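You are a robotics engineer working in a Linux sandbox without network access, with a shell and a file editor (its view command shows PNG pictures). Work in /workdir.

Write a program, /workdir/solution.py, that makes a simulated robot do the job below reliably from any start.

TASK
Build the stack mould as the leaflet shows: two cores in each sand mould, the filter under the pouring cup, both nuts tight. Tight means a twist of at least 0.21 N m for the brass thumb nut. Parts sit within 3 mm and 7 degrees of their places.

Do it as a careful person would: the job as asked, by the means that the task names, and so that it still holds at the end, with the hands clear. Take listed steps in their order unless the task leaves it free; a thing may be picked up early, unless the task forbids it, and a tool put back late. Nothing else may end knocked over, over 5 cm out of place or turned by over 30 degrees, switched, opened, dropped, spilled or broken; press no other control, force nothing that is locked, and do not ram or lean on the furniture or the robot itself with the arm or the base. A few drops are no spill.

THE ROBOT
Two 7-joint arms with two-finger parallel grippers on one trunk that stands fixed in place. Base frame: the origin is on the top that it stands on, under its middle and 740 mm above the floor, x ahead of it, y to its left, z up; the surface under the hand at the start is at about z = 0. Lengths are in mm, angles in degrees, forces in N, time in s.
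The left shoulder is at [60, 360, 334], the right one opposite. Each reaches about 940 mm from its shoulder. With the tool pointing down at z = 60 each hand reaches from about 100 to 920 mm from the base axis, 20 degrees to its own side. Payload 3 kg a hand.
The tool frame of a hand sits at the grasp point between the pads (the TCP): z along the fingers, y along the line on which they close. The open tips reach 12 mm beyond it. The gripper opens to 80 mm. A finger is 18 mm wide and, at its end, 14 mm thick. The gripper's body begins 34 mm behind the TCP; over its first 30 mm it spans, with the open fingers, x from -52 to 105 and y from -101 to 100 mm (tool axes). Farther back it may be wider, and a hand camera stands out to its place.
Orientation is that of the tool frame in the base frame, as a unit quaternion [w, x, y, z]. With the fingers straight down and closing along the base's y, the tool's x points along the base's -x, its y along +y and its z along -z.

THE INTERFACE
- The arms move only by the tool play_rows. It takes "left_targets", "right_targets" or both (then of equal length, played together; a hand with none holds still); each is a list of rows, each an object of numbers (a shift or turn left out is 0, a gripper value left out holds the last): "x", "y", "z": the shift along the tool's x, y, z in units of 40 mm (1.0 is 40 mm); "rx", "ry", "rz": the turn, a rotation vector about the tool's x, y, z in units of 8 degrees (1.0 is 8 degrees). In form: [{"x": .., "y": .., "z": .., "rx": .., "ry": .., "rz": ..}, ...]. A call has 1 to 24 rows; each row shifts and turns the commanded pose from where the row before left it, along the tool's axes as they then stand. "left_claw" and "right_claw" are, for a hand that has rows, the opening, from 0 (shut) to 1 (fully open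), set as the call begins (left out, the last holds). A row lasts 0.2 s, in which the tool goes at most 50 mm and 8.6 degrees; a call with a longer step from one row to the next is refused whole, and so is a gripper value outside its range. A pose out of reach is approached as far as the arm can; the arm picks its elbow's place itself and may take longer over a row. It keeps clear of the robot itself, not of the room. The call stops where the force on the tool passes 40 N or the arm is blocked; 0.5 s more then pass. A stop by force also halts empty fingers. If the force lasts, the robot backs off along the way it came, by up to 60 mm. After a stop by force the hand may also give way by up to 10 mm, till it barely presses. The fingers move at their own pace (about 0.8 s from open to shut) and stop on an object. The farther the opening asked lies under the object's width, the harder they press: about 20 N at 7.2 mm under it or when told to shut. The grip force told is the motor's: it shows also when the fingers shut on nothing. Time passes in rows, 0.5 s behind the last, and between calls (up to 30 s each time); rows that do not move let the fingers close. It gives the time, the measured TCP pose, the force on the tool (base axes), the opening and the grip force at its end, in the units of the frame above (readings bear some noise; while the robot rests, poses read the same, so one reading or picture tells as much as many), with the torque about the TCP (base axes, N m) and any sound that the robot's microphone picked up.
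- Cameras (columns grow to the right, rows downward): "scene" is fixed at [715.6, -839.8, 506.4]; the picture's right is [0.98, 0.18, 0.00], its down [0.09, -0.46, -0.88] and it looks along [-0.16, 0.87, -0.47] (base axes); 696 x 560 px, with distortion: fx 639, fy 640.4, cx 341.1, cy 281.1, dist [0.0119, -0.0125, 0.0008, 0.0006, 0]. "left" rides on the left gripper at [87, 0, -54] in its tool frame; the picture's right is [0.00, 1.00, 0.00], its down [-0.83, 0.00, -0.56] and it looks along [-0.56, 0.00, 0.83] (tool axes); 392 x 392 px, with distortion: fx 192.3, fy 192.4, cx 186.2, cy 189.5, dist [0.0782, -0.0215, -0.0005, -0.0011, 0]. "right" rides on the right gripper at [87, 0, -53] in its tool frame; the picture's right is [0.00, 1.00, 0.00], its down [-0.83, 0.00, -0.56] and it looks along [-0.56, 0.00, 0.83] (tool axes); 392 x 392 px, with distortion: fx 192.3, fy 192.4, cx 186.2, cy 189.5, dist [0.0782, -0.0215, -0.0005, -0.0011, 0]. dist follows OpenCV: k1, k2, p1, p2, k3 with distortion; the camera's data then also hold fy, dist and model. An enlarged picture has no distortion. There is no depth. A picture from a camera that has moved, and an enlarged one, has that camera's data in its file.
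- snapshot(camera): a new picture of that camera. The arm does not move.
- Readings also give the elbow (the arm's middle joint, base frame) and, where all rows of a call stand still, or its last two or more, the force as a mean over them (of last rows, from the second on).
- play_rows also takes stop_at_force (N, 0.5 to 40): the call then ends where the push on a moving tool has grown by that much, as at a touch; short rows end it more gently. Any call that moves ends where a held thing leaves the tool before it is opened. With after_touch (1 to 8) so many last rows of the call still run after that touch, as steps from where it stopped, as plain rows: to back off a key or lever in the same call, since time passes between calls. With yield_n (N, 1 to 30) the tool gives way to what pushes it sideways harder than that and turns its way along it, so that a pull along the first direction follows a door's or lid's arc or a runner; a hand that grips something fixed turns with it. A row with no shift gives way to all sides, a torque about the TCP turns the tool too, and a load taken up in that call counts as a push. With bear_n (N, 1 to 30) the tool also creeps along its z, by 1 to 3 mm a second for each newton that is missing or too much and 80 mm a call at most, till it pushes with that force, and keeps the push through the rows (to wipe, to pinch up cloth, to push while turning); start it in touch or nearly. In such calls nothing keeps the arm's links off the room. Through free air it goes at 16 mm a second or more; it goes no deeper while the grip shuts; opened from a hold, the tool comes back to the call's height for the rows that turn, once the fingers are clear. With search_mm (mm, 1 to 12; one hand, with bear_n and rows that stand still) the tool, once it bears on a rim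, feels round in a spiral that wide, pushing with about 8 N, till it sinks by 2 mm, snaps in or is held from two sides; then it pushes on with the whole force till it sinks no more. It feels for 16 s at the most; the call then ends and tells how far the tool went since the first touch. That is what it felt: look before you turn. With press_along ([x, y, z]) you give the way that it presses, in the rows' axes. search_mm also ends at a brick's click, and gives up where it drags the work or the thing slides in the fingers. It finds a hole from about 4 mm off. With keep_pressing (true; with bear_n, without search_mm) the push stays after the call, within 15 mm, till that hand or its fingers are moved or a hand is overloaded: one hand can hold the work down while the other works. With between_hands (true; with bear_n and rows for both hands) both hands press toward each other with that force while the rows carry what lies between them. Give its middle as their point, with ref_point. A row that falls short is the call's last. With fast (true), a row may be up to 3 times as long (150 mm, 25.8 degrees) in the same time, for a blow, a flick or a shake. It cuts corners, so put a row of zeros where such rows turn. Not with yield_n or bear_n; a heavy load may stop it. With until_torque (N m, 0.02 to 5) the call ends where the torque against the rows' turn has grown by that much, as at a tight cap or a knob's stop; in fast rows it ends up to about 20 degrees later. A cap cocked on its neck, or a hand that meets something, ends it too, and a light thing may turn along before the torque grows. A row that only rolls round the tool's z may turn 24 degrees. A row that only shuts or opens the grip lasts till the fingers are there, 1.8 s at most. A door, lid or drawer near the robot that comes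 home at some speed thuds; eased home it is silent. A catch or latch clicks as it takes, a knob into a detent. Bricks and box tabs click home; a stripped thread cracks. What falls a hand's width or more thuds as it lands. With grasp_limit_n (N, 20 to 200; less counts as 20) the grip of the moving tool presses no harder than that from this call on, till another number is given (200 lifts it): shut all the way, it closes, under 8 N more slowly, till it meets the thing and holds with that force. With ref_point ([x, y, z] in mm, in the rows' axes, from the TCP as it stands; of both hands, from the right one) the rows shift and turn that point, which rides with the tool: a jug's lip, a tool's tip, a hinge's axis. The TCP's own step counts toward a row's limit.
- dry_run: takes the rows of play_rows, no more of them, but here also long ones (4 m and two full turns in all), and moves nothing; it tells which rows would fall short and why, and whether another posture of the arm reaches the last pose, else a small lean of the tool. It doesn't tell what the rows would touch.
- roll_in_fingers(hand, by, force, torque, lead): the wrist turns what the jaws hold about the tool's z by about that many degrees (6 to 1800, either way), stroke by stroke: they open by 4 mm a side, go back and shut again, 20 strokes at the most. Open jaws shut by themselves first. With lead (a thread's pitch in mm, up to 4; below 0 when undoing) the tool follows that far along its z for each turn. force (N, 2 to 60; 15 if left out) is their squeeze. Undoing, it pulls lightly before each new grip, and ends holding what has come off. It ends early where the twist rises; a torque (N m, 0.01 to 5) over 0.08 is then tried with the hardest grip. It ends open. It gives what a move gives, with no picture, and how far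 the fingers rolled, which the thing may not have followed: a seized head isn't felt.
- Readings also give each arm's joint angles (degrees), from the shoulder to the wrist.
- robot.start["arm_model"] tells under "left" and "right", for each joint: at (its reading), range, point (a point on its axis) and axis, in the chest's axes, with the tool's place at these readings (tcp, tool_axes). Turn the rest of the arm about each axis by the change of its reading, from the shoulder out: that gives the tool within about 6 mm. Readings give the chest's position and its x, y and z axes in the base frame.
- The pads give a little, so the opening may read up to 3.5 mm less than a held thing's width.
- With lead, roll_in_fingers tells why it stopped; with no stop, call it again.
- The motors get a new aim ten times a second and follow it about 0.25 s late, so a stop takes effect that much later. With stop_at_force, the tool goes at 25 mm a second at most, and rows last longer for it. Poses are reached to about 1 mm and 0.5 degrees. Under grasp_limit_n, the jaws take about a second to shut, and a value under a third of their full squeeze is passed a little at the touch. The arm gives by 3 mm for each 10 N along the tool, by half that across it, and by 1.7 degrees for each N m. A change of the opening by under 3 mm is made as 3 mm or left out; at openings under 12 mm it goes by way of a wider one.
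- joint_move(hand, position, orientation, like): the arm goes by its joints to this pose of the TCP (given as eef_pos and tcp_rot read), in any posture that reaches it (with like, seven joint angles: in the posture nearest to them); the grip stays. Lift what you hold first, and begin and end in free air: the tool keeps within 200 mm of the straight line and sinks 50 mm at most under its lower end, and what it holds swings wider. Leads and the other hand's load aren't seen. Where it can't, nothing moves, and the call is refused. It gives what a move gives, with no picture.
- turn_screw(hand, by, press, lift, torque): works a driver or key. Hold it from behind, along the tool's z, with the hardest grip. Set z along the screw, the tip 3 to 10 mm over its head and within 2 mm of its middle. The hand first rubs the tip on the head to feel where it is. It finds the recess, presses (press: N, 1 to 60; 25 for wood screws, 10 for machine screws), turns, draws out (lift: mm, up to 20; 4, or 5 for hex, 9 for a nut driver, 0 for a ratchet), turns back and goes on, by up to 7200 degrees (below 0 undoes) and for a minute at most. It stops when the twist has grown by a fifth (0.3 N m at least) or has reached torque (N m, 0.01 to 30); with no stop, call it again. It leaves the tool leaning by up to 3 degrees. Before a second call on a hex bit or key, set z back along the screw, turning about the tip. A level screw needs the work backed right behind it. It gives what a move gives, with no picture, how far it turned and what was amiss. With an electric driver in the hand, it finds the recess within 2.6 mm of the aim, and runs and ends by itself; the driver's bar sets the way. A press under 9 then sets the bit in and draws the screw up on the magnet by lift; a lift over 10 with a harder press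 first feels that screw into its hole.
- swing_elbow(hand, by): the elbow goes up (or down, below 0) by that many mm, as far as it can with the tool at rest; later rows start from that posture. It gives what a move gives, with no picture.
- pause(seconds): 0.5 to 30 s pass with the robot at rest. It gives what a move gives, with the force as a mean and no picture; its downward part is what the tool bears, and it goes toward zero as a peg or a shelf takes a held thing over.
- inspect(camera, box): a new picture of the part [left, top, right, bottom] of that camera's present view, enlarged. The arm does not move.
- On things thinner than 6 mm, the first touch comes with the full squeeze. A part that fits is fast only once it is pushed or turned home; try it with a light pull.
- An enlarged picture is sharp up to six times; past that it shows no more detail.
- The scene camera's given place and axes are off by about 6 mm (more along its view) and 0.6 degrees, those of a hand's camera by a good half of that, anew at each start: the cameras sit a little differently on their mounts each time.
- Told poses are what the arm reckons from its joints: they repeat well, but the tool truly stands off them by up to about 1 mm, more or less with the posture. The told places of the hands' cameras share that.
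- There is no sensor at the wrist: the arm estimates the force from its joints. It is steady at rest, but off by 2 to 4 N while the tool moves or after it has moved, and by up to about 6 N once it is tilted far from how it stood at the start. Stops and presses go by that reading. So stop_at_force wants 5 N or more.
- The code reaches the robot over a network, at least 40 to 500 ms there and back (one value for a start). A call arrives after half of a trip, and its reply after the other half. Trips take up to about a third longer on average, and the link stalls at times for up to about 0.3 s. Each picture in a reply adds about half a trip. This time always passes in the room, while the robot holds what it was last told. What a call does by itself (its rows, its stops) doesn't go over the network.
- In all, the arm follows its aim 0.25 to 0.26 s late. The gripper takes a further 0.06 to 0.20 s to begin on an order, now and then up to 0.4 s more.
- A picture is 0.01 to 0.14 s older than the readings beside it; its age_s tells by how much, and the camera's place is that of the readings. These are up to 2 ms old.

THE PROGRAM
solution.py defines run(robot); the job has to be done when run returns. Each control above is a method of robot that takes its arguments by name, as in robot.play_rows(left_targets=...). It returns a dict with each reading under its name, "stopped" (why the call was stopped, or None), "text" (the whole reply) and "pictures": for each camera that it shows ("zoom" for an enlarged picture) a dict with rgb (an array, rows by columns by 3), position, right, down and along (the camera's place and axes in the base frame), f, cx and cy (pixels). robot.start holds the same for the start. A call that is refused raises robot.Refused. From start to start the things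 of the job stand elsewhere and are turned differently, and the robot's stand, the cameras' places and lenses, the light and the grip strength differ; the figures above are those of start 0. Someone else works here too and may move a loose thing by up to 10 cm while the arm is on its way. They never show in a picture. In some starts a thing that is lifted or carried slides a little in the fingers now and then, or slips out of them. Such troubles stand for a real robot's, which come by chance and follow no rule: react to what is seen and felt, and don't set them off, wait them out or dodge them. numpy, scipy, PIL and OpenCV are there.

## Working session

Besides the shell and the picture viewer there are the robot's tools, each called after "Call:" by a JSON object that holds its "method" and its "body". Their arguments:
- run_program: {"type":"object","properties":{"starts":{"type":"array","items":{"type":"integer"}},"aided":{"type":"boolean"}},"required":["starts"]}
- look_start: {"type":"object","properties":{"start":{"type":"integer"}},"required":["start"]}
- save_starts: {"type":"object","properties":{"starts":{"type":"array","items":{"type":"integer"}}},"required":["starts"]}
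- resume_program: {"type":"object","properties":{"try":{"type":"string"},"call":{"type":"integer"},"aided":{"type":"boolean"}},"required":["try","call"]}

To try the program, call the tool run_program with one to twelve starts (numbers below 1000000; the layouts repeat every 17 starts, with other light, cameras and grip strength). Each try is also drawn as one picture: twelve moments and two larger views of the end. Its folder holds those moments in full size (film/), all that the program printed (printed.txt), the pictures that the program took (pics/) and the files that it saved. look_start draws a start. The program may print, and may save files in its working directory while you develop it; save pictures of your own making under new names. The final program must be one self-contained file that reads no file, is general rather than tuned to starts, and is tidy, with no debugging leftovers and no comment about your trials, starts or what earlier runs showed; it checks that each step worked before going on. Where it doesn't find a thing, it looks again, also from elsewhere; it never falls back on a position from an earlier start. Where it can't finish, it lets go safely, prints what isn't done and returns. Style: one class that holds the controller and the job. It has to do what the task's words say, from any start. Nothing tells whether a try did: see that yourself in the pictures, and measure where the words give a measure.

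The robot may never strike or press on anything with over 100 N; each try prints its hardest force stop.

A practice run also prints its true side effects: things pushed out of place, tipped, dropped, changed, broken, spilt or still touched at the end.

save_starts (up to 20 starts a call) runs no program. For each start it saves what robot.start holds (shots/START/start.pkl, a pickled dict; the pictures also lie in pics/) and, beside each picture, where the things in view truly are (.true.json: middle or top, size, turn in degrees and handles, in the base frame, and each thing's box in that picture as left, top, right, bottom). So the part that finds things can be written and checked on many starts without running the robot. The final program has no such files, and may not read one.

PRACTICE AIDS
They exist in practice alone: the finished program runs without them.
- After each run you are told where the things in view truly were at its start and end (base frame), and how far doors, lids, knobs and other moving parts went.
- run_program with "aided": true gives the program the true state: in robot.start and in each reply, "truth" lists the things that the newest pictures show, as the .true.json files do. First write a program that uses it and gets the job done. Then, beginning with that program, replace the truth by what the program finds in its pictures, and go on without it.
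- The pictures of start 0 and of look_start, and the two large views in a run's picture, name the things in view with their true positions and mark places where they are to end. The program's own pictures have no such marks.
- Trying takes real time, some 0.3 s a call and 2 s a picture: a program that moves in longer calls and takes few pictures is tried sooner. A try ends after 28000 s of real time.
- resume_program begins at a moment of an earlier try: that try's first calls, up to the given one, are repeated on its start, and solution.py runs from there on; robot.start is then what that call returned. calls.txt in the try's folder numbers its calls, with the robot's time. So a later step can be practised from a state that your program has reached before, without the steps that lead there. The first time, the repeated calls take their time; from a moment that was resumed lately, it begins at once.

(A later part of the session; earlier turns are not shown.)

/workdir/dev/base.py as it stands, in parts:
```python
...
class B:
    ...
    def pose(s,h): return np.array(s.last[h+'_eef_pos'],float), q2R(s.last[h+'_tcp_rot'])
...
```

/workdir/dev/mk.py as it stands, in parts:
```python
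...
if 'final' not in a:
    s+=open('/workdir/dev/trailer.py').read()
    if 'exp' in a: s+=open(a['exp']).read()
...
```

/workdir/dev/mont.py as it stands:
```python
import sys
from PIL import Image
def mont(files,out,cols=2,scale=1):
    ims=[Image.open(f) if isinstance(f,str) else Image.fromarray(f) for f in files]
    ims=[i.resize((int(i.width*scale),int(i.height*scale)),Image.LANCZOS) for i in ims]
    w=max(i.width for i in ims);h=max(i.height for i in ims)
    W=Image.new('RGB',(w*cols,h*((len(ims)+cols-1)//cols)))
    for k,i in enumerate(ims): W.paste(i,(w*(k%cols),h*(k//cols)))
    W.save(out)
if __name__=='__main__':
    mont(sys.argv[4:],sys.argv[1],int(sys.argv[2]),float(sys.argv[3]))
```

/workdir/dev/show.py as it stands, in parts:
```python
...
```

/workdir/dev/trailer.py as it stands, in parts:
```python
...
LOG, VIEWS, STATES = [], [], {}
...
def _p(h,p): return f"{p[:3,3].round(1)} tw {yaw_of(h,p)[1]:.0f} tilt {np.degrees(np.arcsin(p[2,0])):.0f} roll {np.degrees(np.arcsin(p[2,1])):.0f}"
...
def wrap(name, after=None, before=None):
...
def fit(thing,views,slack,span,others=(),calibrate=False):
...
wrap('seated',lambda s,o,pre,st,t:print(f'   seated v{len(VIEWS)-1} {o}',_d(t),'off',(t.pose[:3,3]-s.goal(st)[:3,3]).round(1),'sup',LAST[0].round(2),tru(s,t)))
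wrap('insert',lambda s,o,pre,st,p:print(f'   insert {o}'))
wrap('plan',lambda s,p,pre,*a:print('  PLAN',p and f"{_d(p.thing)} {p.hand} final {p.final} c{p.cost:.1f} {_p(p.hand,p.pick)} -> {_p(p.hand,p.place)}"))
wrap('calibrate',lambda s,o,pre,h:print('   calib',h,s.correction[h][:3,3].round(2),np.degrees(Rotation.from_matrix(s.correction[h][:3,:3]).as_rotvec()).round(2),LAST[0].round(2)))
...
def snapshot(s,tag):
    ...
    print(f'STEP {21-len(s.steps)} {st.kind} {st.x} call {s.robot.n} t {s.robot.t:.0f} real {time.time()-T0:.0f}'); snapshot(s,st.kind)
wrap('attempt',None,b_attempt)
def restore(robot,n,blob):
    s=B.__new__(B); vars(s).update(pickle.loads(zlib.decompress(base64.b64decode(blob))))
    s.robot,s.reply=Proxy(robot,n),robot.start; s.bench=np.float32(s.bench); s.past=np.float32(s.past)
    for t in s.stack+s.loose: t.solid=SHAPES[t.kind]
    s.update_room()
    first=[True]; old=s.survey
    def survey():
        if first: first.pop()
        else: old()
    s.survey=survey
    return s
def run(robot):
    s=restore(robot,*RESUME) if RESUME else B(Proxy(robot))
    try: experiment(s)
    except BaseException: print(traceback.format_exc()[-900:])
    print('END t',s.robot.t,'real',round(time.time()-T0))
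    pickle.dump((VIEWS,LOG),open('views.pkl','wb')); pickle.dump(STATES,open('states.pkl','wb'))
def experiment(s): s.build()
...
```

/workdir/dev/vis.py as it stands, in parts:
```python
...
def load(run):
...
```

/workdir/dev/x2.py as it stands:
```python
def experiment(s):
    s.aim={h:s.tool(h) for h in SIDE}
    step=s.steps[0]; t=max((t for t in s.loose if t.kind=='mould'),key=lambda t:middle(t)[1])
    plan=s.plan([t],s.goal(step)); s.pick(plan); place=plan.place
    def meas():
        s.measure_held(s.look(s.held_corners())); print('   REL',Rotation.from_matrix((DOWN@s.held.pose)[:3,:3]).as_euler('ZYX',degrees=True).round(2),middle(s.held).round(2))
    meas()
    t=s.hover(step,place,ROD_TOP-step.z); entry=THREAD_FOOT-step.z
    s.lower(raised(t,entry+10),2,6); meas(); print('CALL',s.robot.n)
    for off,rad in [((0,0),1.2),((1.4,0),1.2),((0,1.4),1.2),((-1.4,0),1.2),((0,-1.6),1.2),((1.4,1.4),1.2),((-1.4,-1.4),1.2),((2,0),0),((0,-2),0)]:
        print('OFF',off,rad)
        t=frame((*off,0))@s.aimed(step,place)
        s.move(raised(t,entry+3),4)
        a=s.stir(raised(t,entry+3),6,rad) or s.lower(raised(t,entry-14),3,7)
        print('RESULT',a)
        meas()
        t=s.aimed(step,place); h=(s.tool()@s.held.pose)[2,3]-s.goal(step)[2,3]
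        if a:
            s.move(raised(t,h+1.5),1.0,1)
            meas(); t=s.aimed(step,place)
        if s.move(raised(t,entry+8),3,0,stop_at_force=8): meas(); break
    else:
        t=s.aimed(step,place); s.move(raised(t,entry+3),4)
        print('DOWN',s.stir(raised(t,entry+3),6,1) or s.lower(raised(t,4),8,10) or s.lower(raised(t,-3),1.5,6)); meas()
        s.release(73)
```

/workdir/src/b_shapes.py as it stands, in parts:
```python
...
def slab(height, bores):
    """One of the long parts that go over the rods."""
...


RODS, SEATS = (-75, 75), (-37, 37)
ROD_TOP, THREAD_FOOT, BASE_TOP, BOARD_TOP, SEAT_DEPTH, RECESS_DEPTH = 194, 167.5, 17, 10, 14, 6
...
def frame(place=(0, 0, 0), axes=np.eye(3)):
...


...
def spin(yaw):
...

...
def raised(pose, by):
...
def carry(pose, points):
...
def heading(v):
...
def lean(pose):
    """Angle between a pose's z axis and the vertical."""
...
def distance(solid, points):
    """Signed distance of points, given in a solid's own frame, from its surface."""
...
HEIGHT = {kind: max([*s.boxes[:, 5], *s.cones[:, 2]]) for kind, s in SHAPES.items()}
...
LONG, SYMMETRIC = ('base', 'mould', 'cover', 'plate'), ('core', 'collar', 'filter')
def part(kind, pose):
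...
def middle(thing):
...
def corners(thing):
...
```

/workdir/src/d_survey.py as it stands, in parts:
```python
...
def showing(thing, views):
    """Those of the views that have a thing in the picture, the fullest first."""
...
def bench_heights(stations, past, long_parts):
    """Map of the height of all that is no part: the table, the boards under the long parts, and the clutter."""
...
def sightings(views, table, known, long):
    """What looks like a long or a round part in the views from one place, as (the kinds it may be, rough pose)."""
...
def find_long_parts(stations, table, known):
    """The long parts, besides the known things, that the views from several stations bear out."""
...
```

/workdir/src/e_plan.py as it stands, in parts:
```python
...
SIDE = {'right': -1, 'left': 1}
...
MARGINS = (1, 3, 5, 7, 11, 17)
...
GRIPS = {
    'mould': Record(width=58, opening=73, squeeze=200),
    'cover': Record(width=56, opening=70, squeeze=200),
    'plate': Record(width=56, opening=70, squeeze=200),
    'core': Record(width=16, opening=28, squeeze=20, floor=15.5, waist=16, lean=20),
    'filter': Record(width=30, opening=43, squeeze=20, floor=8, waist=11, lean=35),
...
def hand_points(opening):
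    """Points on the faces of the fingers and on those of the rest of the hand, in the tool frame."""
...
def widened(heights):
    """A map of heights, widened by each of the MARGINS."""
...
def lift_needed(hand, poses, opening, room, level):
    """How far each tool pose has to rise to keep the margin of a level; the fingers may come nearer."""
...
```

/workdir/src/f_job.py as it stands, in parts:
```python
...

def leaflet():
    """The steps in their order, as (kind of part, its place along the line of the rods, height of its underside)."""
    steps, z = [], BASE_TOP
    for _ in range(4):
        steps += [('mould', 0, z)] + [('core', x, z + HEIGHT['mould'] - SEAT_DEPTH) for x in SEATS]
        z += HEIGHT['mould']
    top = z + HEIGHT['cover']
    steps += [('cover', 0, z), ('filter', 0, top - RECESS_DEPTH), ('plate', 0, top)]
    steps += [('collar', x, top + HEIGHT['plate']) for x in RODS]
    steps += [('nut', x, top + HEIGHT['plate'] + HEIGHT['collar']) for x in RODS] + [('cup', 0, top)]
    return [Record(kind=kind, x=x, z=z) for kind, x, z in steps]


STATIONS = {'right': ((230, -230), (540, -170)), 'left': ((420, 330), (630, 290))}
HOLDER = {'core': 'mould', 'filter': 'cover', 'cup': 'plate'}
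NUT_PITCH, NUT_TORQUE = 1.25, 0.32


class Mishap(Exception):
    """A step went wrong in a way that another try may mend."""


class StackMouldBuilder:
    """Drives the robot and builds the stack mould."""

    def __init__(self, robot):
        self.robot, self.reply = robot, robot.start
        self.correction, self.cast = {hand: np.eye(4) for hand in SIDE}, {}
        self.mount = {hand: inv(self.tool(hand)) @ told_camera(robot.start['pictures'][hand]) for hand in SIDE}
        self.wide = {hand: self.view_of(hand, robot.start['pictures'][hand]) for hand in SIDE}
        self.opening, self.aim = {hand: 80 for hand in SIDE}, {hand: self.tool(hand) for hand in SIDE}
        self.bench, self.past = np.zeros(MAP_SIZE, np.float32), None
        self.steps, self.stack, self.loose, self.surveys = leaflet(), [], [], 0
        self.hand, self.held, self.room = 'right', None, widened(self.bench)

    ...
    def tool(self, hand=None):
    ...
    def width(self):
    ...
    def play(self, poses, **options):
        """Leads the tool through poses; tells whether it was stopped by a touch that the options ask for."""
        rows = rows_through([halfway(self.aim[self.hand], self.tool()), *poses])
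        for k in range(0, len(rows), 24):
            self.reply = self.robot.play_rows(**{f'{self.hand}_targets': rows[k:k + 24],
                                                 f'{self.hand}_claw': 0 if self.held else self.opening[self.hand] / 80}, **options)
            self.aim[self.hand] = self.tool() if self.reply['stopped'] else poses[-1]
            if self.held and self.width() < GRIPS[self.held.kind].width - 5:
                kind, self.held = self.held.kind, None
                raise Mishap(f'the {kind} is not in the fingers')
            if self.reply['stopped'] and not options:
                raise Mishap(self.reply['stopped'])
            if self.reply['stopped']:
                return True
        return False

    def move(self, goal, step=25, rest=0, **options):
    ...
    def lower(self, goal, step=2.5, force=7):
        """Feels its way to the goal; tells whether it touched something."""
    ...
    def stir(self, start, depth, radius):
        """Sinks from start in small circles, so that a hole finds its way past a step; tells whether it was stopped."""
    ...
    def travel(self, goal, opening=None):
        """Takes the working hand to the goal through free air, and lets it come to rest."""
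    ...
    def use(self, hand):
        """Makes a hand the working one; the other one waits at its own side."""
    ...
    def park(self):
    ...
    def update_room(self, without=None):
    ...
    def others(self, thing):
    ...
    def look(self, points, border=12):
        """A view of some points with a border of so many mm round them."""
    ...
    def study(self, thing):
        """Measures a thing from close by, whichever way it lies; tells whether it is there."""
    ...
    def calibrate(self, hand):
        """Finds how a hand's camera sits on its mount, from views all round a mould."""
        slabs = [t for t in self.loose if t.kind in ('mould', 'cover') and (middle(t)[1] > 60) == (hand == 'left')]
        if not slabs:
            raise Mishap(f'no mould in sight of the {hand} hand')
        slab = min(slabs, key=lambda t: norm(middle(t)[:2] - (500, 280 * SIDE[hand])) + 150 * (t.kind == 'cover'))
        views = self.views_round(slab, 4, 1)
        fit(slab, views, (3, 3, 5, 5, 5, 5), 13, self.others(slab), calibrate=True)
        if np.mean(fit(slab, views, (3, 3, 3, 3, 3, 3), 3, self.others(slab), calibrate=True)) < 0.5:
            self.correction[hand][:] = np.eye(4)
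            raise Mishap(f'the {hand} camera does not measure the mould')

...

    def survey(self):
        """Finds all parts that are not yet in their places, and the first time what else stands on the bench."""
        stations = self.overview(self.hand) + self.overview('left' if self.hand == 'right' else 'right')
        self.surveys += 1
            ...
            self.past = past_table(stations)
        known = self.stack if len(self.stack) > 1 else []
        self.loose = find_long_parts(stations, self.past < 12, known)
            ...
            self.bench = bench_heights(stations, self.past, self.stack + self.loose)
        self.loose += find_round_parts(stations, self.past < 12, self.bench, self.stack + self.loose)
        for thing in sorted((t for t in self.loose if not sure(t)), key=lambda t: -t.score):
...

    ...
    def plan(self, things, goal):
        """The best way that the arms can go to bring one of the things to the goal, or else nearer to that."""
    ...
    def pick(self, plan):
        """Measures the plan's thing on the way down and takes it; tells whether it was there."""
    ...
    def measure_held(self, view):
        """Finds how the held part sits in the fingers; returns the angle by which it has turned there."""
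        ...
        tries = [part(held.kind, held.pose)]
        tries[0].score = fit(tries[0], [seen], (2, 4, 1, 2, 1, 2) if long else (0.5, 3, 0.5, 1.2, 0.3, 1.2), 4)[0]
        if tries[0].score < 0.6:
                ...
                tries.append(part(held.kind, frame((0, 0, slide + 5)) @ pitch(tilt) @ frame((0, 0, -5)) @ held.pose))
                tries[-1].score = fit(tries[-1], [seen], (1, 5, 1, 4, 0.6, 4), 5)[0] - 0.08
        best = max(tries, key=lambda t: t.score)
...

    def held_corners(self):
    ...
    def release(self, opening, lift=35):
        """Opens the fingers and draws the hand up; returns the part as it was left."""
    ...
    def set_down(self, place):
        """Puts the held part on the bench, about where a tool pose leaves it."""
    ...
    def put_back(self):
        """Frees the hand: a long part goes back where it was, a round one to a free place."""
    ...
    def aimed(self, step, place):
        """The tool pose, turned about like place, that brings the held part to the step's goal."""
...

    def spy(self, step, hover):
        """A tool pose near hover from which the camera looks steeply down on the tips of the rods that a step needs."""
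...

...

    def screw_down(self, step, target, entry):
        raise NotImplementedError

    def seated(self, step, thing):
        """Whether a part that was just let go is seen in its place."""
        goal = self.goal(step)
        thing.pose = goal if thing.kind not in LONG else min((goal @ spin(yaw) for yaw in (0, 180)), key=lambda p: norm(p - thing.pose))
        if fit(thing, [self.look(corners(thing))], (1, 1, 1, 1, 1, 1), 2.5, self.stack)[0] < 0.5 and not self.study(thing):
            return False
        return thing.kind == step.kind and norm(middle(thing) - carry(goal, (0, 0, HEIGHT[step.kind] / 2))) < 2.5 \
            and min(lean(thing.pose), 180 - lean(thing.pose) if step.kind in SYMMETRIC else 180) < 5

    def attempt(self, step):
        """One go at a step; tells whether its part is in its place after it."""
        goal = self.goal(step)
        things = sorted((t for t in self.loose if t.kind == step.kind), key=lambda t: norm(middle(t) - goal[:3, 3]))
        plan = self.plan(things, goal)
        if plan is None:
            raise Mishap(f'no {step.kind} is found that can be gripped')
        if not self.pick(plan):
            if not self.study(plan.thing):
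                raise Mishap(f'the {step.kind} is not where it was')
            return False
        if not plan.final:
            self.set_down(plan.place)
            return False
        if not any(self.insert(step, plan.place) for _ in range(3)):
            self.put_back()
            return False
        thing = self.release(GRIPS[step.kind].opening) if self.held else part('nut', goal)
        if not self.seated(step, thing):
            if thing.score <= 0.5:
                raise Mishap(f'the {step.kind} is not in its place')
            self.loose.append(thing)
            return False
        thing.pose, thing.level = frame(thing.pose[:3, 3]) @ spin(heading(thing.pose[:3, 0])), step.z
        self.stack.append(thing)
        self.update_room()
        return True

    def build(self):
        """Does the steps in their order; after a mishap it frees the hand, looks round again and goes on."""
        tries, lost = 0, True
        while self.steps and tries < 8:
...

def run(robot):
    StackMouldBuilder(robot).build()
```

```bash
cd /workdir; python dev/show.py 025 1 2 3; python - <<'E'
exec(open('/workdir/dev/vis.py').read())
view,L,V=load('025')
for l in L:
    if 3 in l[1]: print(l[0],l[2][:3,3],l[3][:3,3],heading(l[2][:3,0]),heading(l[3][:3,0]),l[4])
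E
```

```text
tips [4.50324421e+02 4.68648755e+01 2.32072312e-11] [ 4.50548660e+02  4.73398824e+01 -1.16910747e-01] 162.28901485587417 163.0747979573179 [0.38530372]
```

View /tmp/m.png

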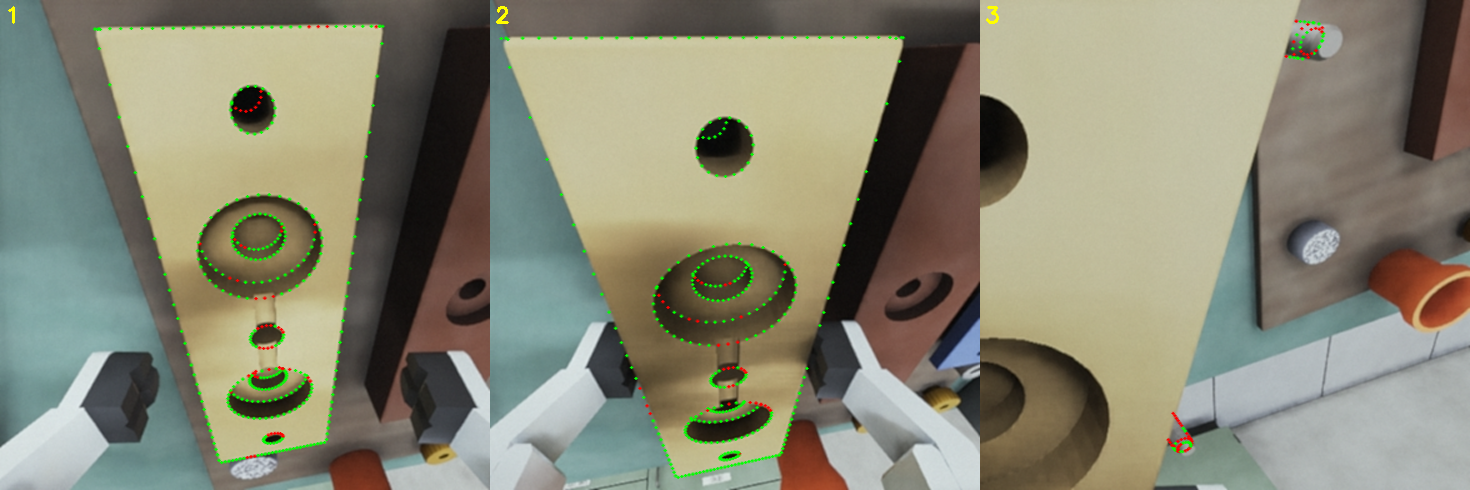

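```bash
cd /workdir; python - <<'E'
p='src/f_job.py'; s=open(p).read()
a=s.index("    def spy(self"); b=s.index("    def screw_down")
s=s[:a]+'''    def marks(self, step):
        """Points on what a step's part is to be set on."""
        if step.kind in HOLDER:
            return corners(self.holder(step))
        return carry(self.stack[0].pose, [(x, 0, z) for x in ([step.x] if step.x else RODS) for z in (ROD_TOP - 20, ROD_TOP)])

    def measure_holder(self, step, views):
        """Measures anew what a step's part is to be set on."""
        holder = self.holder(step)
        found = part('tips' if holder.kind == 'base' else holder.kind, holder.pose)
        slack = (0, 0, 0, 4, 4, 1.5) if found.kind == 'tips' and step.x else (0, 0, 2, 4, 4, 1.5)
        support = fit(found, views, slack, 5, [t for t in self.stack[1:] if t is not holder])
        if support.max() < 0.45:
            raise Mishap(f'the {holder.kind} is not where it was')
        holder.pose = found.pose

    def sight_rods(self, step, plan):
        """Measures the rods with the empty hand turned as it will be for the step, so that its errors cancel."""
        self.use(plan.hand)
        self.update_room()
        self.travel(raised(plan.place, ROD_TOP + 80 - plan.place[2, 3]), GRIPS[step.kind].opening)
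        views = [self.look(self.marks(step))]
        self.measure_holder(step, views)
        self.move(raised(self.tool(), -50), 20, 1)
        self.measure_holder(step, views + [self.look(self.marks(step))])

    def hover(self, step, place, entry):
        """Brings the held part over its goal, measuring both; returns the tool pose that it needs there."""
        if step.kind in HOLDER:
            over = lift_needed(self.hand, self.aimed(step, place)[None], self.opening[self.hand], self.room, len(MARGINS) - 1)[0]
            self.travel(raised(self.aimed(step, place), max(over + 5, entry + 50)))
            self.measure_holder(step, [self.look(self.marks(step))])
            self.move(raised(self.aimed(step, place), max(over + 5, entry + 50)))
            self.move(raised(self.aimed(step, place), entry + 14), 12, 1)
        else:
            self.travel(raised(self.aimed(step, place), entry + 22))
        view = self.look(np.vstack([self.held_corners(), self.marks(step)]) if step.kind not in LONG else self.held_corners())
        self.measure_held(view)
        if step.kind not in LONG:
            self.measure_holder(step, [view])
        target = self.aimed(step, place)
        points = carry(target, np.vstack(hand_points(self.width())))
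        if min(distance(t.solid, carry(inv(t.pose), points)).min() for t in self.stack) < 0.3:
            raise Mishap(f'the {step.kind} has turned too far in the fingers')
        self.move(raised(target, entry + 8), 4)
        self.move(raised(target, entry + 3.5), 4)
        return target

    def insert(self, step, place):
        """Lowers the held part into its place and tells whether it got there; if not, it is lifted clear again."""
        entry = {'core': SEAT_DEPTH - 8, 'filter': RECESS_DEPTH, 'cup': HEIGHT['filter'] - RECESS_DEPTH}.get(step.kind, ROD_TOP - step.z)
        target = self.hover(step, place, entry)
        if step.kind == 'nut':
            return self.screw_down(step, target, entry)
        touched = self.lower(raised(target, max(entry - 9, -1.5)), 1.8, 6)
        if step.kind in LONG and not touched:
            touched = self.measure_held(self.look(self.held_corners())) > 2
        if entry > 9 and not touched:
            touched = self.lower(raised(target, min(4, entry - 9)), 8, 10) or self.lower(raised(target, -2.5), 1.5, 6)
        if self.tool()[2, 3] < target[2, 3] + 2.2:
            return True
        self.move(raised(self.tool(), target[2, 3] + entry + 14 - self.tool()[2, 3]), 10)
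        return False

'''+s[b:]
s=s.replace("""        if not self.pick(plan):
            if not self.study""","""        if plan.final and step.kind not in HOLDER:
            self.sight_rods(step, plan)
        if not self.pick(plan):
            if not self.study""")
open(p,'w').write(s)
E
sed -i 's/s.goal(step)); s.pick(plan)/s.goal(step)); s.sight_rods(step,plan); s.pick(plan)/' dev/x2.py; python dev/mk.py exp=dev/x2.py resume=019_start37:55
```

```text
1427 lines
```

Call:
{"method": "resume_program", "body": {"try": "019_start37", "call": 55, "aided": true}}

```text
start 37: the program ran to its end; ended at 201 s after 78 calls; force stops 0; side effects: none; picture: runs/026_start37/film.png
truly, at the start (base frame, mm): mould stack base middle [451.0, 49.0, 97.0], turned 162.0 degrees; sand mould middle [440.0, -352.0, 24.0], turned 166.0 degrees; white core middle [627.0, -320.0, 22.0], turned 146.0 degrees; white core middle [626.0, -242.0, 22.0], turned 174.0 degrees; sand mould middle [465.0, -240.0, 24.0], turned -180.0 degrees; white core middle [636.0, -282.0, 22.0], turned -67.0 degrees; white core middle [587.0, -405.0, 12.0], turned -54.0 degrees; sand mould middle [422.0, -151.0, 24.0], turned -166.0 degrees; white core middle [595.0, -210.0, 22.0], turned 90.0 degrees; white core middle [671.0, -269.0, 22.0], turned -115.0 degrees; sand mould middle [455.0, 221.0, 24.0], turned -177.0 degrees; white core middle [650.0, -93.0, 12.0], turned -6.0 degrees; white core middle [641.0, -132.0, 22.0], turned 38.0 degrees; brown cover mould middle [450.0, 309.0, 22.0], turned -177.0 degrees; foam filter middle [585.0, 215.0, 19.0], turned 93.0 degrees; blue clamp plate middle [446.0, 396.0, 24.0], turned -177.0 degrees
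truly, at the end (base frame, mm): mould stack base middle [451.0, 49.0, 97.0], turned 162.0 degrees; sand mould middle [440.0, -352.0, 24.0], turned 166.0 degrees; white core middle [627.0, -320.0, 22.0], turned 146.0 degrees; white core middle [626.0, -242.0, 22.0], turned 174.0 degrees; sand mould middle [465.0, -240.0, 24.0], turned -180.0 degrees; white core middle [636.0, -282.0, 22.0], turned -67.0 degrees; white core middle [587.0, -405.0, 12.0], turned -54.0 degrees; sand mould middle [422.0, -151.0, 24.0], turned -166.0 degrees; white core middle [595.0, -210.0, 22.0], turned 90.0 degrees; white core middle [671.0, -269.0, 22.0], turned -115.0 degrees; sand mould middle [452.0, 50.0, 31.0], turned 162.0 degrees; white core middle [650.0, -93.0, 12.0], turned -6.0 degrees; white core middle [641.0, -132.0, 22.0], turned 38.0 degrees; brown cover mould middle [450.0, 309.0, 22.0], turned -177.0 degrees; foam filter middle [585.0, 215.0, 19.0], turned 93.0 degrees; blue clamp plate middle [446.0, 396.0, 24.0], turned -177.0 degrees
g36.5  
OFF (2, 0) 0
      #116 t164 l n2 [444.2  51.3 198.7] e[-0.4  0.4 -0.8] r0.1 F[-2. -2. -3.] M[ 0.14 -0.14 -0.03] w57.0 g35.8  
      #117 t169 l n24 [444.   51.2 196.4] e[-0.6  0.3  2.9] r0.1 F[-2. -1. -3.] M[ 0.06 -0.19 -0.03] w57.0 g35.7 stopped in row 22 (left hand): TOUCH 
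RESULT True
   held v17 turn 0.1 shift [ 0.    0.01 -0.04] sup [0.71] mould [452.4  50.2 183.5] yaw -18.1 lean 0.0 s0.00 | true [453.0, 50.0, 181.0] 162.0 0
   REL [-0.32  0.98 -8.19] [-8.07 -0.55 13.31]
      #119 t171 l n4 [444.   50.9 197.3] e[ 1.4 -0.  -0.6] r0.1 F[-1. -1. -3.] M[ 0.16 -0.1   0.01] w57.0 g36.0  
   held v18 turn 0.0 shift [ 0.02  0.01 -0.  ] sup [0.72] mould [452.4  50.  184.6] yaw -18.1 lean 0.1 s0.00 | true [453.0, 50.0, 183.0] 162.0 0
   REL [-0.32  0.97 -8.15] [-8.05 -0.54 13.3 ]
      #121 t173 l n3 [442.5  50.3 204.6] e[-0.1 -0.6  0.2] r0.1 F[ 0. -1. -3.] M[ 0.09  0.1  -0.03] w57.0 g35.8  
OFF (0, -2) 0
      #122 t174 l n2 [443.   49.2 199.9] e[0.4 0.3 0.5] r0.2 F[ 1.  1. -2.] M[ 0.19 -0.04 -0.02] w57.0 g35.9  
      #123 t179 l n24 [443.2  49.4 194.8] e[0.6 0.5 1.4] r0.1 F[-0. -1. -3.] M[0.07 0.01 0.  ] w57.0 g36.0  
      #124 t181 l n5 [443.4  49.4 182.5] e[0.8 0.5 0.1] r0.3 F[-0.  2. -4.] M[-0.06 -0.1  -0.05] w57.0 g36.0  
RESULT False
   held v19 turn 0.0 shift [-0.02 -0.    0.  ] sup [0.69] mould [451.7  48.7 169.6] yaw -18.1 lean 0.2 s0.00 | true [452.0, 48.0, 168.0] 162.0 1
   REL [-0.33  0.95 -8.12] [-8.07 -0.54 13.31]
      #126 t183 l n8 [442.7  49.9 204.8] e[ 0.1 -1.   0.4] r0.6 F[-0. -0. -3.] M[-0.01 -0.11 -0.1 ] w57.0 g36.4  
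      #127 t184 l n2 [442.1  50.8 199.7] e[-0.5 -0.1  0.3] r0.5 F[-0. -1. -3.] M[ 0.   -0.07 -0.02] w57.0 g36.3  
      #128 t190 l n24 [443.   50.3 193.9] e[0.1 0.3 0.5] r0.1 F[-1. -1. -4.] M[-0.07  0.05 -0.01] w57.0 g35.9  
      #129 t196 l n18 [442.7  51.6  50. ] e[0.1 0.7 0.1] r0.1 F[-0. -2. -3.] M[ 0.16 -0.06  0.03] w57.0 g35.5  
      #130 t198 l n5 [443.   51.4  46.1] e[0.4 0.5 3.2] r0.2 F[-0. -1. -2.] M[ 0.05 -0.17  0.07] w57.0 g35.8 stopped in row 5 (left hand): TOUCH 
DOWN True
   held v20 turn 0.2 shift [0.06 0.03 0.05] sup [0.16] mould [451.1  50.6  33.4] yaw -18.2 lean 0.1 s0.00 | true [451.0, 50.0, 31.0] 162.0 1
   REL [-0.31  1.03 -7.96] [-8.01 -0.51 13.35]
      #132 t200 l n1 [443.1  51.4  46.2] e[0.1 0.  0.1] r0.0 F[ 0. -2.  2.] M[ 0.11 -0.07  0.07] w72.9 g0.1  
      #133 t201 l n4 [442.4  51.8  81.1] e[-0.7  0.4 -0.1] r0.0 F[-1. -1.  1.] M[ 0.14 -0.07 -0.05] w72.9 g0.1  
END t 201.0 real 201
```

```bash
cd /workdir; cat runs/026_start37/printed.txt | grep -v "n1 \|n2 \|n3 \|confirm" | cut -c1-170 | sed 's/ s0.00//; s/^ *//; s/ g3[0-9.]*//; s/held v.*sup/sup/; s/stopped in row//' | head -100
```

```text
PLAN mould [454.2 218.8  24.8] yaw 2.8 lean 1.2 s0.74 left final True c3.5 [446.3 217.5  37.3] tw 68 tilt 0 roll 9 -> [442.3  48.2  43.5] tw 66 tilt 0 roll 10
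#57 t66 r n24 [ 401.1 -470.3  329.9] e[ 1.1 -0.3 -0.1] r0.2 F[ 0. -1. -1.] M[ 0.1   0.03 -0.04] w79.9 g0.1  
#58 t70 l n13 [442.9  47.9 273.8] e[ 0.6 -0.3 -0.2] r0.3 F[ 0. -0.  0.] M[ 0.01 -0.01 -0.06] w72.9 g0.1  
holder v0 base [451.   49.6  98.6] yaw 161.9 lean 0.0 s0.50 moved [0.63 2.7  1.64] sup [0.78] | true [451.0, 49.0, 97.0] 162.0 0
#60 t72 l n4 [442.7  47.8 223. ] e[-0.2 -0.1 -0.8] r0.2 F[-0. -0.  0.] M[-0.03 -0.13 -0.07] w72.9 g0.0  
holder v1 base [450.9  49.6  98.8] yaw 161.9 lean 0.0 s0.50 moved [-0.03  0.07  0.18] sup [0.8  0.73] | true [451.0, 49.0, 97.0] 162.0 0
#62 t74 l n7 [446.  217.6 112.3] e[-0.3  0.1  0.2] r0.1 F[ 0. -1.  1.] M[ 0.08 -0.11  0.03] w72.9 g0.1  
#64 t76 l n4 [446.2 219.8  67.9] e[ 0.2  0.6 -0.1] r0.3 F[-1.  0.  2.] M[ 0.06 -0.16  0.  ] w72.9 g0.0  
#67 t79 l n6 [446.1 219.2  38.7] e[ 0.  -0.1  0.3] r0.2 F[ 0. -0.  2.] M[ 0.01 -0.08 -0.02] w72.9 g0.1  
sup [0.75] mould [454.2 221.7  41.8] yaw 2.3 lean 0.2 | true [455.0, 221.0, 40.0] -177.0 0
REL [ -0.01   0.29 -10.22] [-8.2  -0.66 13.07]
#71 t85 l n13 [442.7  50.3 244. ] e[ 0.2 -0.3 -0.8] r0.2 F[ 0. -1. -2.] M[ 0.19  0.09 -0.09] w57.5  
sup [0.74] mould [450.7  49.4 231.4] yaw -18.1 lean 0.1 | true [451.0, 49.0, 229.0] 162.0 0
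#73 t87 l n4 [442.7  50.6 231.1] e[0.2 0.  0.4] r0.1 F[ 1. -1. -2.] M[0.17 0.01 0.03] w57.5  
#75 t91 l n10 [442.2  50.  206.4] e[-0.3 -0.6  0.2] r0.1 F[ 1. -1. -2.] M[ 0.14  0.05 -0.01] w57.5  
sup [0.73] mould [450.8  49.7 193.7] yaw -18.1 lean 0.1 | true [451.0, 49.0, 192.0] 162.0 0
REL [ -0.03   0.3  -10.18] [-8.21 -0.64 13.1 ]
CALL 76
OFF (0, 0) 1.2
#78 t98 l n24 [442.8  49.8 193.3] e[-0.1  0.3  0. ] r0.2 F[-1. -1. -3.] M[ 0.03 -0.15  0.  ] w57.5  
#79 t99 l n4 [442.8  50.3 182.4] e[ 0.3 -0.3  0.1] r0.5 F[-0. -1. -3.] M[ 0.03 -0.18  0.03] w57.5  
RESULT False
sup [0.7] mould [451.4  49.5 169.3] yaw -18.6 lean 0.1 | true [452.0, 49.0, 167.0] 162.0 1
REL [ -0.06   0.28 -10.15] [-8.2  -0.64 13.08]
#81 t102 l n8 [443.2  50.3 204.1] e[ 0.7 -0.3 -0.2] r0.2 F[ 1. -1. -3.] M[ 0.11 -0.04  0.02] w57.5  
OFF (1.4, 0) 1.2
#83 t108 l n24 [443.6  49.4 192.9] e[-0.7 -0.1 -0.4] r0.2 F[-3.  0. -1.] M[ 0.11 -0.05  0.  ] w57.2  
#84 t110 l n4 [443.8  50.5 182.8] e[-0.1 -0.1  0.5] r0.2 F[-3.  1. -1.] M[ 0.03 -0.06  0.04] w57.2  4 (left hand): TOUCH 
RESULT True
sup [0.71] mould [452.1  49.8 169.9] yaw -18.1 lean 0.1 | true [452.0, 49.0, 168.0] 162.0 1
REL [-0.07  0.43 -9.79] [-8.17 -0.61 13.11]
sup [0.7] mould [452.4  50.1 171.7] yaw -18.1 lean 0.1 | true [452.0, 50.0, 170.0] 162.0 0
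REL [-0.07  0.44 -9.8 ] [-8.16 -0.62 13.11]
#88 t114 l n7 [443.3  50.1 205. ] e[ 0.7 -0.6  0.7] r0.1 F[-0. -0. -3.] M[ 0.08 -0.13 -0.04] w57.2  
OFF (0, 1.4) 1.2
#90 t120 l n24 [443.1  51.1 192.7] e[ 0.2  0.2 -0.6] r0.1 F[-0. -2. -3.] M[ 0.21 -0.23 -0.05] w57.2  
#91 t122 l n4 [442.2  51.2 182.4] e[-0.4 -0.9  0.1] r0.1 F[-1. -5. -2.] M[ 0.2  -0.23  0.09] w57.2  
RESULT False
sup [0.69] mould [450.9  51.  169.4] yaw -18.1 lean 0.2 | true [451.0, 50.0, 167.0] 162.0 1
REL [-0.1   0.63 -9.61] [-8.13 -0.62 13.14]
#93 t124 l n8 [442.5  51.4 203.5] e[-0.1  0.7 -0.8] r0.4 F[-1. -1. -3.] M[ 0.12 -0.1   0.08] w57.2  
OFF (-1.4, 0) 1.2
#95 t131 l n24 [442.1  49.9 192.7] e[ 0.6  0.3 -0.6] r0.1 F[ 0. -1. -2.] M[0.06 0.04 0.04] w57.2  
#96 t132 l n4 [441.8  50.7 182.4] e[ 0.6 -0.   0.1] r0.1 F[-1. -1. -3.] M[ 0.12 -0.09  0.02] w57.2  
RESULT False
sup [0.68] mould [450.2  49.9 169.9] yaw -18.2 lean 0.2 | true [451.0, 49.0, 168.0] 162.0 1
REL [-0.12  0.66 -9.4 ] [-8.17 -0.6  13.13]
#98 t135 l n8 [442.   50.4 204.5] e[-0.5 -0.3  0.2] r0.1 F[-1. -0. -4.] M[ 0.02 -0.16 -0.03] w57.2  
OFF (0, -1.6) 1.2
#100 t141 l n24 [442.9  49.1 193.7] e[-0.   1.1  0.4] r0.1 F[-0.  3. -3.] M[ 0.01 -0.07  0.28] w57.2  
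#101 t142 l n4 [442.9  49.  182.6] e[ 0.4 -0.1  0.3] r0.3 F[ 1.  3. -1.] M[ 0.11 -0.11  0.37] w57.2  
RESULT False
sup [0.69] mould [451.4  48.6 169.8] yaw -18.2 lean 0.4 | true [452.0, 48.0, 168.0] 162.0 1
REL [-0.15  0.71 -9.3 ] [-8.14 -0.59 13.15]
#103 t145 l n8 [441.8  49.8 203.1] e[-0.7 -0.9 -1.2] r0.6 F[ 0. -1. -4.] M[ 0.2   0.   -0.04] w57.0  
OFF (1.4, 1.4) 1.2
#105 t151 l n24 [444.   51.1 196.2] e[-0.3  0.1  2.9] r0.2 F[-1. -2. -1.] M[ 0.12 -0.18  0.05] w57.0  21 (left hand): TOUCH 
RESULT True
sup [0.72] mould [452.3  50.3 183.6] yaw -18.1 lean 0.7 | true [453.0, 50.0, 182.0] 162.0 1
REL [-0.32  0.79 -8.58] [-8.1  -0.59 13.3 ]
#107 t153 l n4 [442.8  50.6 198. ] e[ 0.2 -0.3  0.3] r0.2 F[-0. -1. -4.] M[ 0.23 -0.07  0.04] w57.0  
sup [0.72] mould [451.1  50.1 185.2] yaw -18.2 lean 0.2 | true [451.0, 49.0, 183.0] 162.0 0
REL [-0.33  0.79 -8.48] [-8.09 -0.58 13.31]
OFF (-1.4, -1.4) 1.2
#111 t160 l n24 [441.4  49.9 196.2] e[-0.2  1.6  2.7] r0.3 F[-1.  2.  1.] M[0.23 0.01 0.01] w57.0  20 (left hand): TOUCH 
RESULT True
sup [0.72] mould [449.8  48.8 183.5] yaw -18.2 lean 0.0 | true [450.0, 48.0, 181.0] 162.0 0
REL [-0.32  1.   -8.31] [-8.07 -0.54 13.32]
#113 t162 l n4 [442.8  50.2 194.7] e[ 0.2 -0.7 -3. ] r0.2 F[-1. -1. -3.] M[ 0.19 -0.1   0.04] w57.0  
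sup [0.72] mould [451.2  49.4 181.8] yaw -18.1 lean 0.0 | true [452.0, 49.0, 180.0] 162.0 0
REL [-0.32  0.93 -8.24] [-8.07 -0.56 13.35]
#115 t163 l n4 [443.   50.3 204.2] e[ 0.4 -0.6 -0.3] r0.1 F[-1. -2. -3.] M[ 0.23 -0.11 -0.05] w57.0  
OFF (2, 0) 0
#117 t169 l n24 [444.   51.2 196.4] e[-0.6  0.3  2.9] r0.1 F[-2. -1. -3.] M[ 0.06 -0.19 -0.03] w57.0  22 (left hand): TOUCH 
RESULT True
sup [0.71] mould [452.4  50.2 183.5] yaw -18.1 lean 0.0 | true [453.0, 50.0, 181.0] 162.0 0
REL [-0.32  0.98 -8.19] [-8.07 -0.55 13.31]
#119 t171 l n4 [444.   50.9 197.3] e[ 1.4 -0.  -0.6] r0.1 F[-1. -1. -3.] M[ 0.16 -0.1   0.01] w57.0  
sup [0.72] mould [452.4  50.  184.6] yaw -18.1 lean 0.1 | true [453.0, 50.0, 183.0] 162.0 0
REL [-0.32  0.97 -8.15] [-8.05 -0.54 13.3 ]
OFF (0, -2) 0
#123 t179 l n24 [443.2  49.4 194.8] e[0.6 0.5 1.4] r0.1 F[-0. -1. -3.] M[0.07 0.01 0.  ] w57.0  
#124 t181 l n5 [443.4  49.4 182.5] e[0.8 0.5 0.1] r0.3 F[-0.  2. -4.] M[-0.06 -0.1  -0.05] w57.0  
RESULT False
sup [0.69] mould [451.7  48.7 169.6] yaw -18.1 lean 0.2 | true [452.0, 48.0, 168.0] 162.0 1
REL [-0.33  0.95 -8.12] [-8.07 -0.54 13.31]
#126 t183 l n8 [442.7  49.9 204.8] e[ 0.1 -1.   0.4] r0.6 F[-0. -0. -3.] M[-0.01 -0.11 -0.1 ] w57.0  
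#128 t190 l n24 [443.   50.3 193.9] e[0.1 0.3 0.5] r0.1 F[-1. -1. -4.] M[-0.07  0.05 -0.01] w57.0  
#129 t196 l n18 [442.7  51.6  50. ] e[0.1 0.7 0.1] r0.1 F[-0. -2. -3.] M[ 0.16 -0.06  0.03] w57.0  
#130 t198 l n5 [443.   51.4  46.1] e[0.4 0.5 3.2] r0.2 F[-0. -1. -2.] M[ 0.05 -0.17  0.07] w57.0  5 (left hand): TOUCH 
DOWN True
sup [0.16] mould [451.1  50.6  33.4] yaw -18.2 lean 0.1 | true [451.0, 50.0, 31.0] 162.0 1
REL [-0.31  1.03 -7.96] [-8.01 -0.51 13.35]
#133 t201 l n4 [442.4  51.8  81.1] e[-0.7  0.4 -0.1] r0.0 F[-1. -1.  1.] M[ 0.14 -0.07 -0.05] w72.9 g0.1  
END t 201.0 real 201
```

```bash
cd /workdir; python - <<'E'
p='src/f_job.py'; s=open(p).read()
a=s.index("def leaflet"); b=s.index("STATIONS =")
s=s[:a]+'''def leaflet():
    """The steps in their order.

    Each has a kind of part, its place along the line of the rods, the height of its underside there, and the
    ledges: how far over that height the part can catch on something as it goes down.
    """
    steps, z = [], BASE_TOP
    for _ in range(4):
        steps += [('mould', 0, z)] + [('core', x, z + HEIGHT['mould'] - SEAT_DEPTH) for x in SEATS]
        z += HEIGHT['mould']
    top = z + HEIGHT['cover']
    steps += [('cover', 0, z), ('filter', 0, top - RECESS_DEPTH), ('plate', 0, top)]
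    steps += [('collar', x, top + HEIGHT['plate']) for x in RODS]
    steps += [('nut', x, top + HEIGHT['plate'] + HEIGHT['collar']) for x in RODS] + [('cup', 0, top)]

    def ledges(kind, z):
        if kind in HOLDER:
            return [{'core': SEAT_DEPTH - 8, 'filter': RECESS_DEPTH, 'cup': HEIGHT['plate'] + 2}[kind]]
        cores = [HEIGHT['core'] - SEAT_DEPTH] if kind in ('mould', 'cover') and z > BASE_TOP else []
        return [ROD_TOP - z, THREAD_FOOT - z] + cores

    return [Record(kind=kind, x=x, z=z, ledges=ledges(kind, z)) for kind, x, z in steps]


'''+s[b:]
a=s.index("    def hover(self"); b=s.index("    def screw_down")
s=s[:a]+'''    def hover(self, step, place):
        """Brings the held part just over its first ledge, measuring it and its goal."""
        entry = step.ledges[0]
        if step.kind in HOLDER:
            over = lift_needed(self.hand, self.aimed(step, place)[None], self.opening[self.hand], self.room, len(MARGINS) - 1)[0]
            self.travel(raised(self.aimed(step, place), max(over + 5, entry + 50)))
            self.measure_holder(step, [self.look(self.marks(step))])
            self.move(raised(self.aimed(step, place), max(over + 5, entry + 50)))
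            self.move(raised(self.aimed(step, place), entry + 16), 12, 1)
        else:
            self.travel(raised(self.aimed(step, place), entry + 22))
        view = self.look(np.vstack([self.held_corners(), self.marks(step)]) if step.kind not in LONG else self.held_corners())
        self.measure_held(view)
        if step.kind not in LONG:
            self.measure_holder(step, [view])
        target = self.aimed(step, place)
        points = carry(target, np.vstack(hand_points(self.width())))
        if min(distance(t.solid, carry(inv(t.pose), points)).min() for t in self.stack) < 0.3:
            raise Mishap(f'the {step.kind} has turned too far in the fingers')
        self.move(raised(target, entry + 8), 4)

    def height(self, step):
        """How far the held part is over its goal."""
        return (self.tool() @ self.held.pose)[2, 3] - self.goal(step)[2, 3]

    def ease(self, step, place, height):
        """Sets the held part straight where it is, then draws it up to a height over its goal."""
        target = self.aimed(step, place)
        self.move(raised(target, self.height(step) + 1.5), 1, 1)
        if self.lower(raised(target, max(height, self.height(step))), 4, 12):
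            raise Mishap(f'the {step.kind} is stuck')

    def pass_ledge(self, step, place, ledge, radius):
        """One go at taking the held part down past a ledge, straight or stirred; it is eased back if that fails."""
        target = self.aimed(step, place)
        if not self.lower(raised(target, ledge + 3.5), 8, 10) and not (radius and self.stir(raised(target, ledge + 3), 6, radius)):
            self.lower(raised(target, max(ledge - 7, -2.5)), 1.8, 6)
        passed = self.height(step) < max(ledge - 4.5, 2.2)
        if step.kind in LONG or not passed:
            passed &= self.measure_held(self.look(self.held_corners())) < 1.5
        if not passed:
            self.ease(step, place, ledge + 3.5)
        return passed

    def insert(self, step, place):
        """Lowers the held part into its place and tells whether it got there; if not, it is lifted clear again."""
        self.hover(step, place)
        if step.kind == 'nut':
            return self.screw_down(step, place)
        if all(any(self.pass_ledge(step, place, ledge, radius) for radius in (0, 1, 1.5, 2)) for ledge in step.ledges):
            target = self.aimed(step, place)
            for _ in range(3):
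                if self.height(step) > 6:
                    self.lower(raised(target, 4), 8, 10)
            if step.ledges[-1] > 7:
                self.lower(raised(target, -2.5), 1.5, 6)
            if self.height(step) < 2.2:
                return True
        self.ease(step, place, step.ledges[0] + 16)
        return False

'''+s[b:]
s=s.replace("def screw_down(self, step, target, entry):","def screw_down(self, step, place):")
s=s.replace("""        tries[0].score = fit(tries[0], [seen], (2, 4, 1, 2, 1, 2) if long else (0.5, 3, 0.5, 1.2, 0.3, 1.2), 4)[0]""",
"""        near = [part(t.kind, inv(view.tool) @ t.pose) for t in self.stack if t.kind in ('base', HOLDER.get(held.kind))]
        tries[0].score = fit(tries[0], [seen], (2, 4, 1, 2, 1, 2) if long else (0.5, 3, 0.5, 1.2, 0.3, 1.2), 4, near)[0]""")
s=s.replace("(1, 5, 1, 4, 0.6, 4), 5)[0] - 0.08","(1 + 3 * long, 5, 1, 4, 0.6 + long, 4), 5, near)[0] - 0.08")
# calibration: level prior
s=s.replace("""        if np.mean(fit(slab, views, (3, 3, 3, 3, 3, 3), 3, self.others(slab), calibrate=True)) < 0.5:""",
"""        slack = (3, 3, 3, 3, 3, 3)
        if lean(slab.pose) < 2 and abs(slab.pose[2, 3] - BOARD_TOP) < 4:
            slab.pose[2, 3], slack = BOARD_TOP, (3, 3, 3, 3, 3, 0.03)
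        if np.mean(fit(slab, views, slack, 5, self.others(slab), calibrate=True)) < 0.5:""")
a=s.index("        known = self.stack if len"); b=s.index("        self.loose += find_round_parts")
s=s[:a]+'''        self.find_base(stations)
        self.loose = [t for t in find_long_parts(stations, self.past < 12, self.stack) if t.kind != 'base']
        if len(self.stack) == 1:
            self.bench = bench_heights(stations, self.past, self.stack + self.loose)
'''+s[b:]
s=s.replace('''    def survey(self):''','''    def find_base(self, stations):
        """Looks for the base where it was last seen, then round that place and all over; its load goes along."""
        def tried(pose):
            base = part('base', pose)
            load = [part(t.kind, pose @ inv(self.stack[0].pose) @ t.pose) for t in self.stack[1:]]
            views = showing(base, sum(stations, []))
            fit(base, views, (0, 0, 5, 8, 8, 0), 9, load)
            base.score = np.mean(sorted(fit(base, views, (0, 0, 3, 4, 4, 0), 4, load))[-2:] or 0)
            return base

        found = [tried(t.pose) for t in self.stack[:1]]
        if not found or found[0].score < 0.45:
            poses = [pose for views in stations for kinds, pose in sightings(views, self.past < 12, [], True) if 'base' in kinds]
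            if len(self.stack) > 1:
                poses = [frame((x, y, 0)) @ self.stack[0].pose for x, y in product(range(-36, 37, 18), repeat=2)]
            found += map(tried, poses)
        base = max(found, key=lambda t: t.score + 0.05 * (t is found[0]), default=None)
        if base is None or base.score < 0.3:
            raise Mishap('the base is not found')
        for thing in self.stack[1:]:
            thing.pose = base.pose @ inv(self.stack[0].pose) @ thing.pose
        base.level, self.stack[:1] = 0, [base]

    def survey(self):''')
s=s.replace("""                kind, self.held = self.held.kind, None
                raise Mishap(f'the {kind} is not in the fingers')""","""                self.dropped, self.held = part(self.held.kind, self.tool() @ self.held.pose), None
                raise Mishap(f'the {self.dropped.kind} is not in the fingers')""")
s=s.replace("self.hand, self.held, self.room = 'right', None, widened(self.bench)","self.hand, self.held, self.dropped, self.room = 'right', None, None, widened(self.bench)")
a=s.index("    def seated(self"); b=s.index("def run(robot)")
s=s[:a]+'''    def seated(self, step, thing):
        """Whether a part is seen in its place; then it joins the stack, else the loose parts if it is seen at all."""
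        goal = self.goal(step)
        thing.pose = goal if thing.kind not in LONG else min((goal @ spin(yaw) for yaw in (0, 180)), key=lambda p: norm(p - thing.pose))
        if fit(thing, [self.look(corners(thing))], (1, 1, 1, 1, 1, 1), 2.5, self.stack)[0] < 0.5 and not self.study(thing):
            raise Mishap(f'the {step.kind} is not in its place')
        there = thing.kind == step.kind and norm(middle(thing) - carry(goal, (0, 0, HEIGHT[step.kind] / 2))) < 2.5 \\
            and min(lean(thing.pose), 180 - lean(thing.pose) if step.kind in SYMMETRIC else 180) < 5
        if there:
            thing.pose, thing.level = frame(middle(thing) - (0, 0, HEIGHT[step.kind] / 2)) @ spin(heading(thing.pose[:3, 0])), step.z
        (self.stack if there else self.loose).append(thing)
        self.update_room()
        return there

    def attempt(self, step):
        """One go at a step; tells whether its part is in its place after it."""
        goal, dropped, self.dropped = self.goal(step), self.dropped, None
        if dropped and norm((middle(dropped) - goal[:3, 3])[:2]) < 40:
            return self.seated(step, dropped)
        things = sorted((t for t in self.loose if t.kind == step.kind), key=lambda t: norm(middle(t) - goal[:3, 3]))
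        plan = self.plan(things, goal)
        if plan is None:
            raise Mishap(f'no {step.kind} is found that can be gripped')
        if plan.final and step.kind not in HOLDER:
            self.sight_rods(step, plan)
        if not self.pick(plan):
            if not self.study(plan.thing):
                raise Mishap(f'the {step.kind} is not where it was')
            return False
        if not plan.final:
            self.set_down(plan.place)
            return False
        if not any(self.insert(step, plan.place) for _ in range(2)):
            self.put_back()
            return False
        return self.seated(step, self.release(GRIPS[step.kind].opening) if self.held else part('nut', goal))

    def recover(self):
        """Frees the working hand and draws it up."""
        if self.held:
            self.put_back()
        self.play([self.tool()])
        self.move(raised(self.tool(), np.clip(300 - self.tool()[2, 3], 0, 60)))

    def build(self):
        """Does the steps in their order; after a mishap it frees the hand, looks round again and goes on."""
        tries, lost = 0, True
        while self.steps and tries < 8:
            tries += 1
            try:
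                if lost:
                    self.recover()
                    self.survey()
                    lost = False
                if self.attempt(self.steps[0]):
                    self.steps, tries = self.steps[1:], 0
            except (Mishap, self.robot.Refused) as mishap:
                print(f'Trying again: {mishap}')
                lost = True
        self.park()
        print('Not done: ' + ', '.join(step.kind for step in self.steps) if self.steps else 'The stack mould is built.')


'''+s[b:]
open(p,'w').write(s)
p='dev/trailer.py'; s=open(p).read()
s=s.replace("wrap('insert',","wrap('pass_ledge',lambda s,o,pre,st,p,l,r:print(f'   ledge {l} r{r} {o} h{s.height(st):.1f}'))\nwrap('insert',")
s=s.replace("    s.update_room()\n    first","    s.update_room(); s.aim={h:s.tool(h) for h in SIDE}; s.dropped=getattr(s,'dropped',None); s.steps=leaflet()[20-len(s.steps):]\n    s.recover=lambda:vars(s).pop('recover')\n    first")
s=s.replace("wrap('attempt',None,b_attempt)","wrap('attempt',None,b_attempt)\nwrap('screw_down',None,lambda s,st,p:(print('SCREW call',s.robot.n),setattr(s,'place',p),snapshot(s,'screw')))")
s=s.replace("s.stack+s.loose: t.solid","s.stack+s.loose+[s.held]*bool(s.held): t.solid")
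s=s.replace("print('  PLAN',p and","print('  PLAN',f'{time.process_time()-pre:.1f}s',p and").replace("""{_p(p.hand,p.place)}"))""","""{_p(p.hand,p.place)}"),lambda *a:time.process_time())""")
s=s.replace("""    pickle.dump((VIEWS""","""    print('\\n'*1+' '*1500)\n    pickle.dump((VIEWS""") if False else s
open(p,'w').write(s)
E
cat > dev/log.sh <<'E'
#!/bin/sh
# log.sh RUN [pattern]: condensed log
f=$(ls -d /workdir/runs/$1* | head -1)/printed.txt
grep -v "^      #" $f | grep -v "^     [a-z]* \[" | sed 's/ s0.00//; s/^ *//; s/  */ /g; s/\[ /[/g; s/ \]/]/g' | grep -e "${2:-.}" | cut -c1-${3:-190}
E
chmod +x dev/log.sh; python dev/mk.py
```

```text
1464 lines
```

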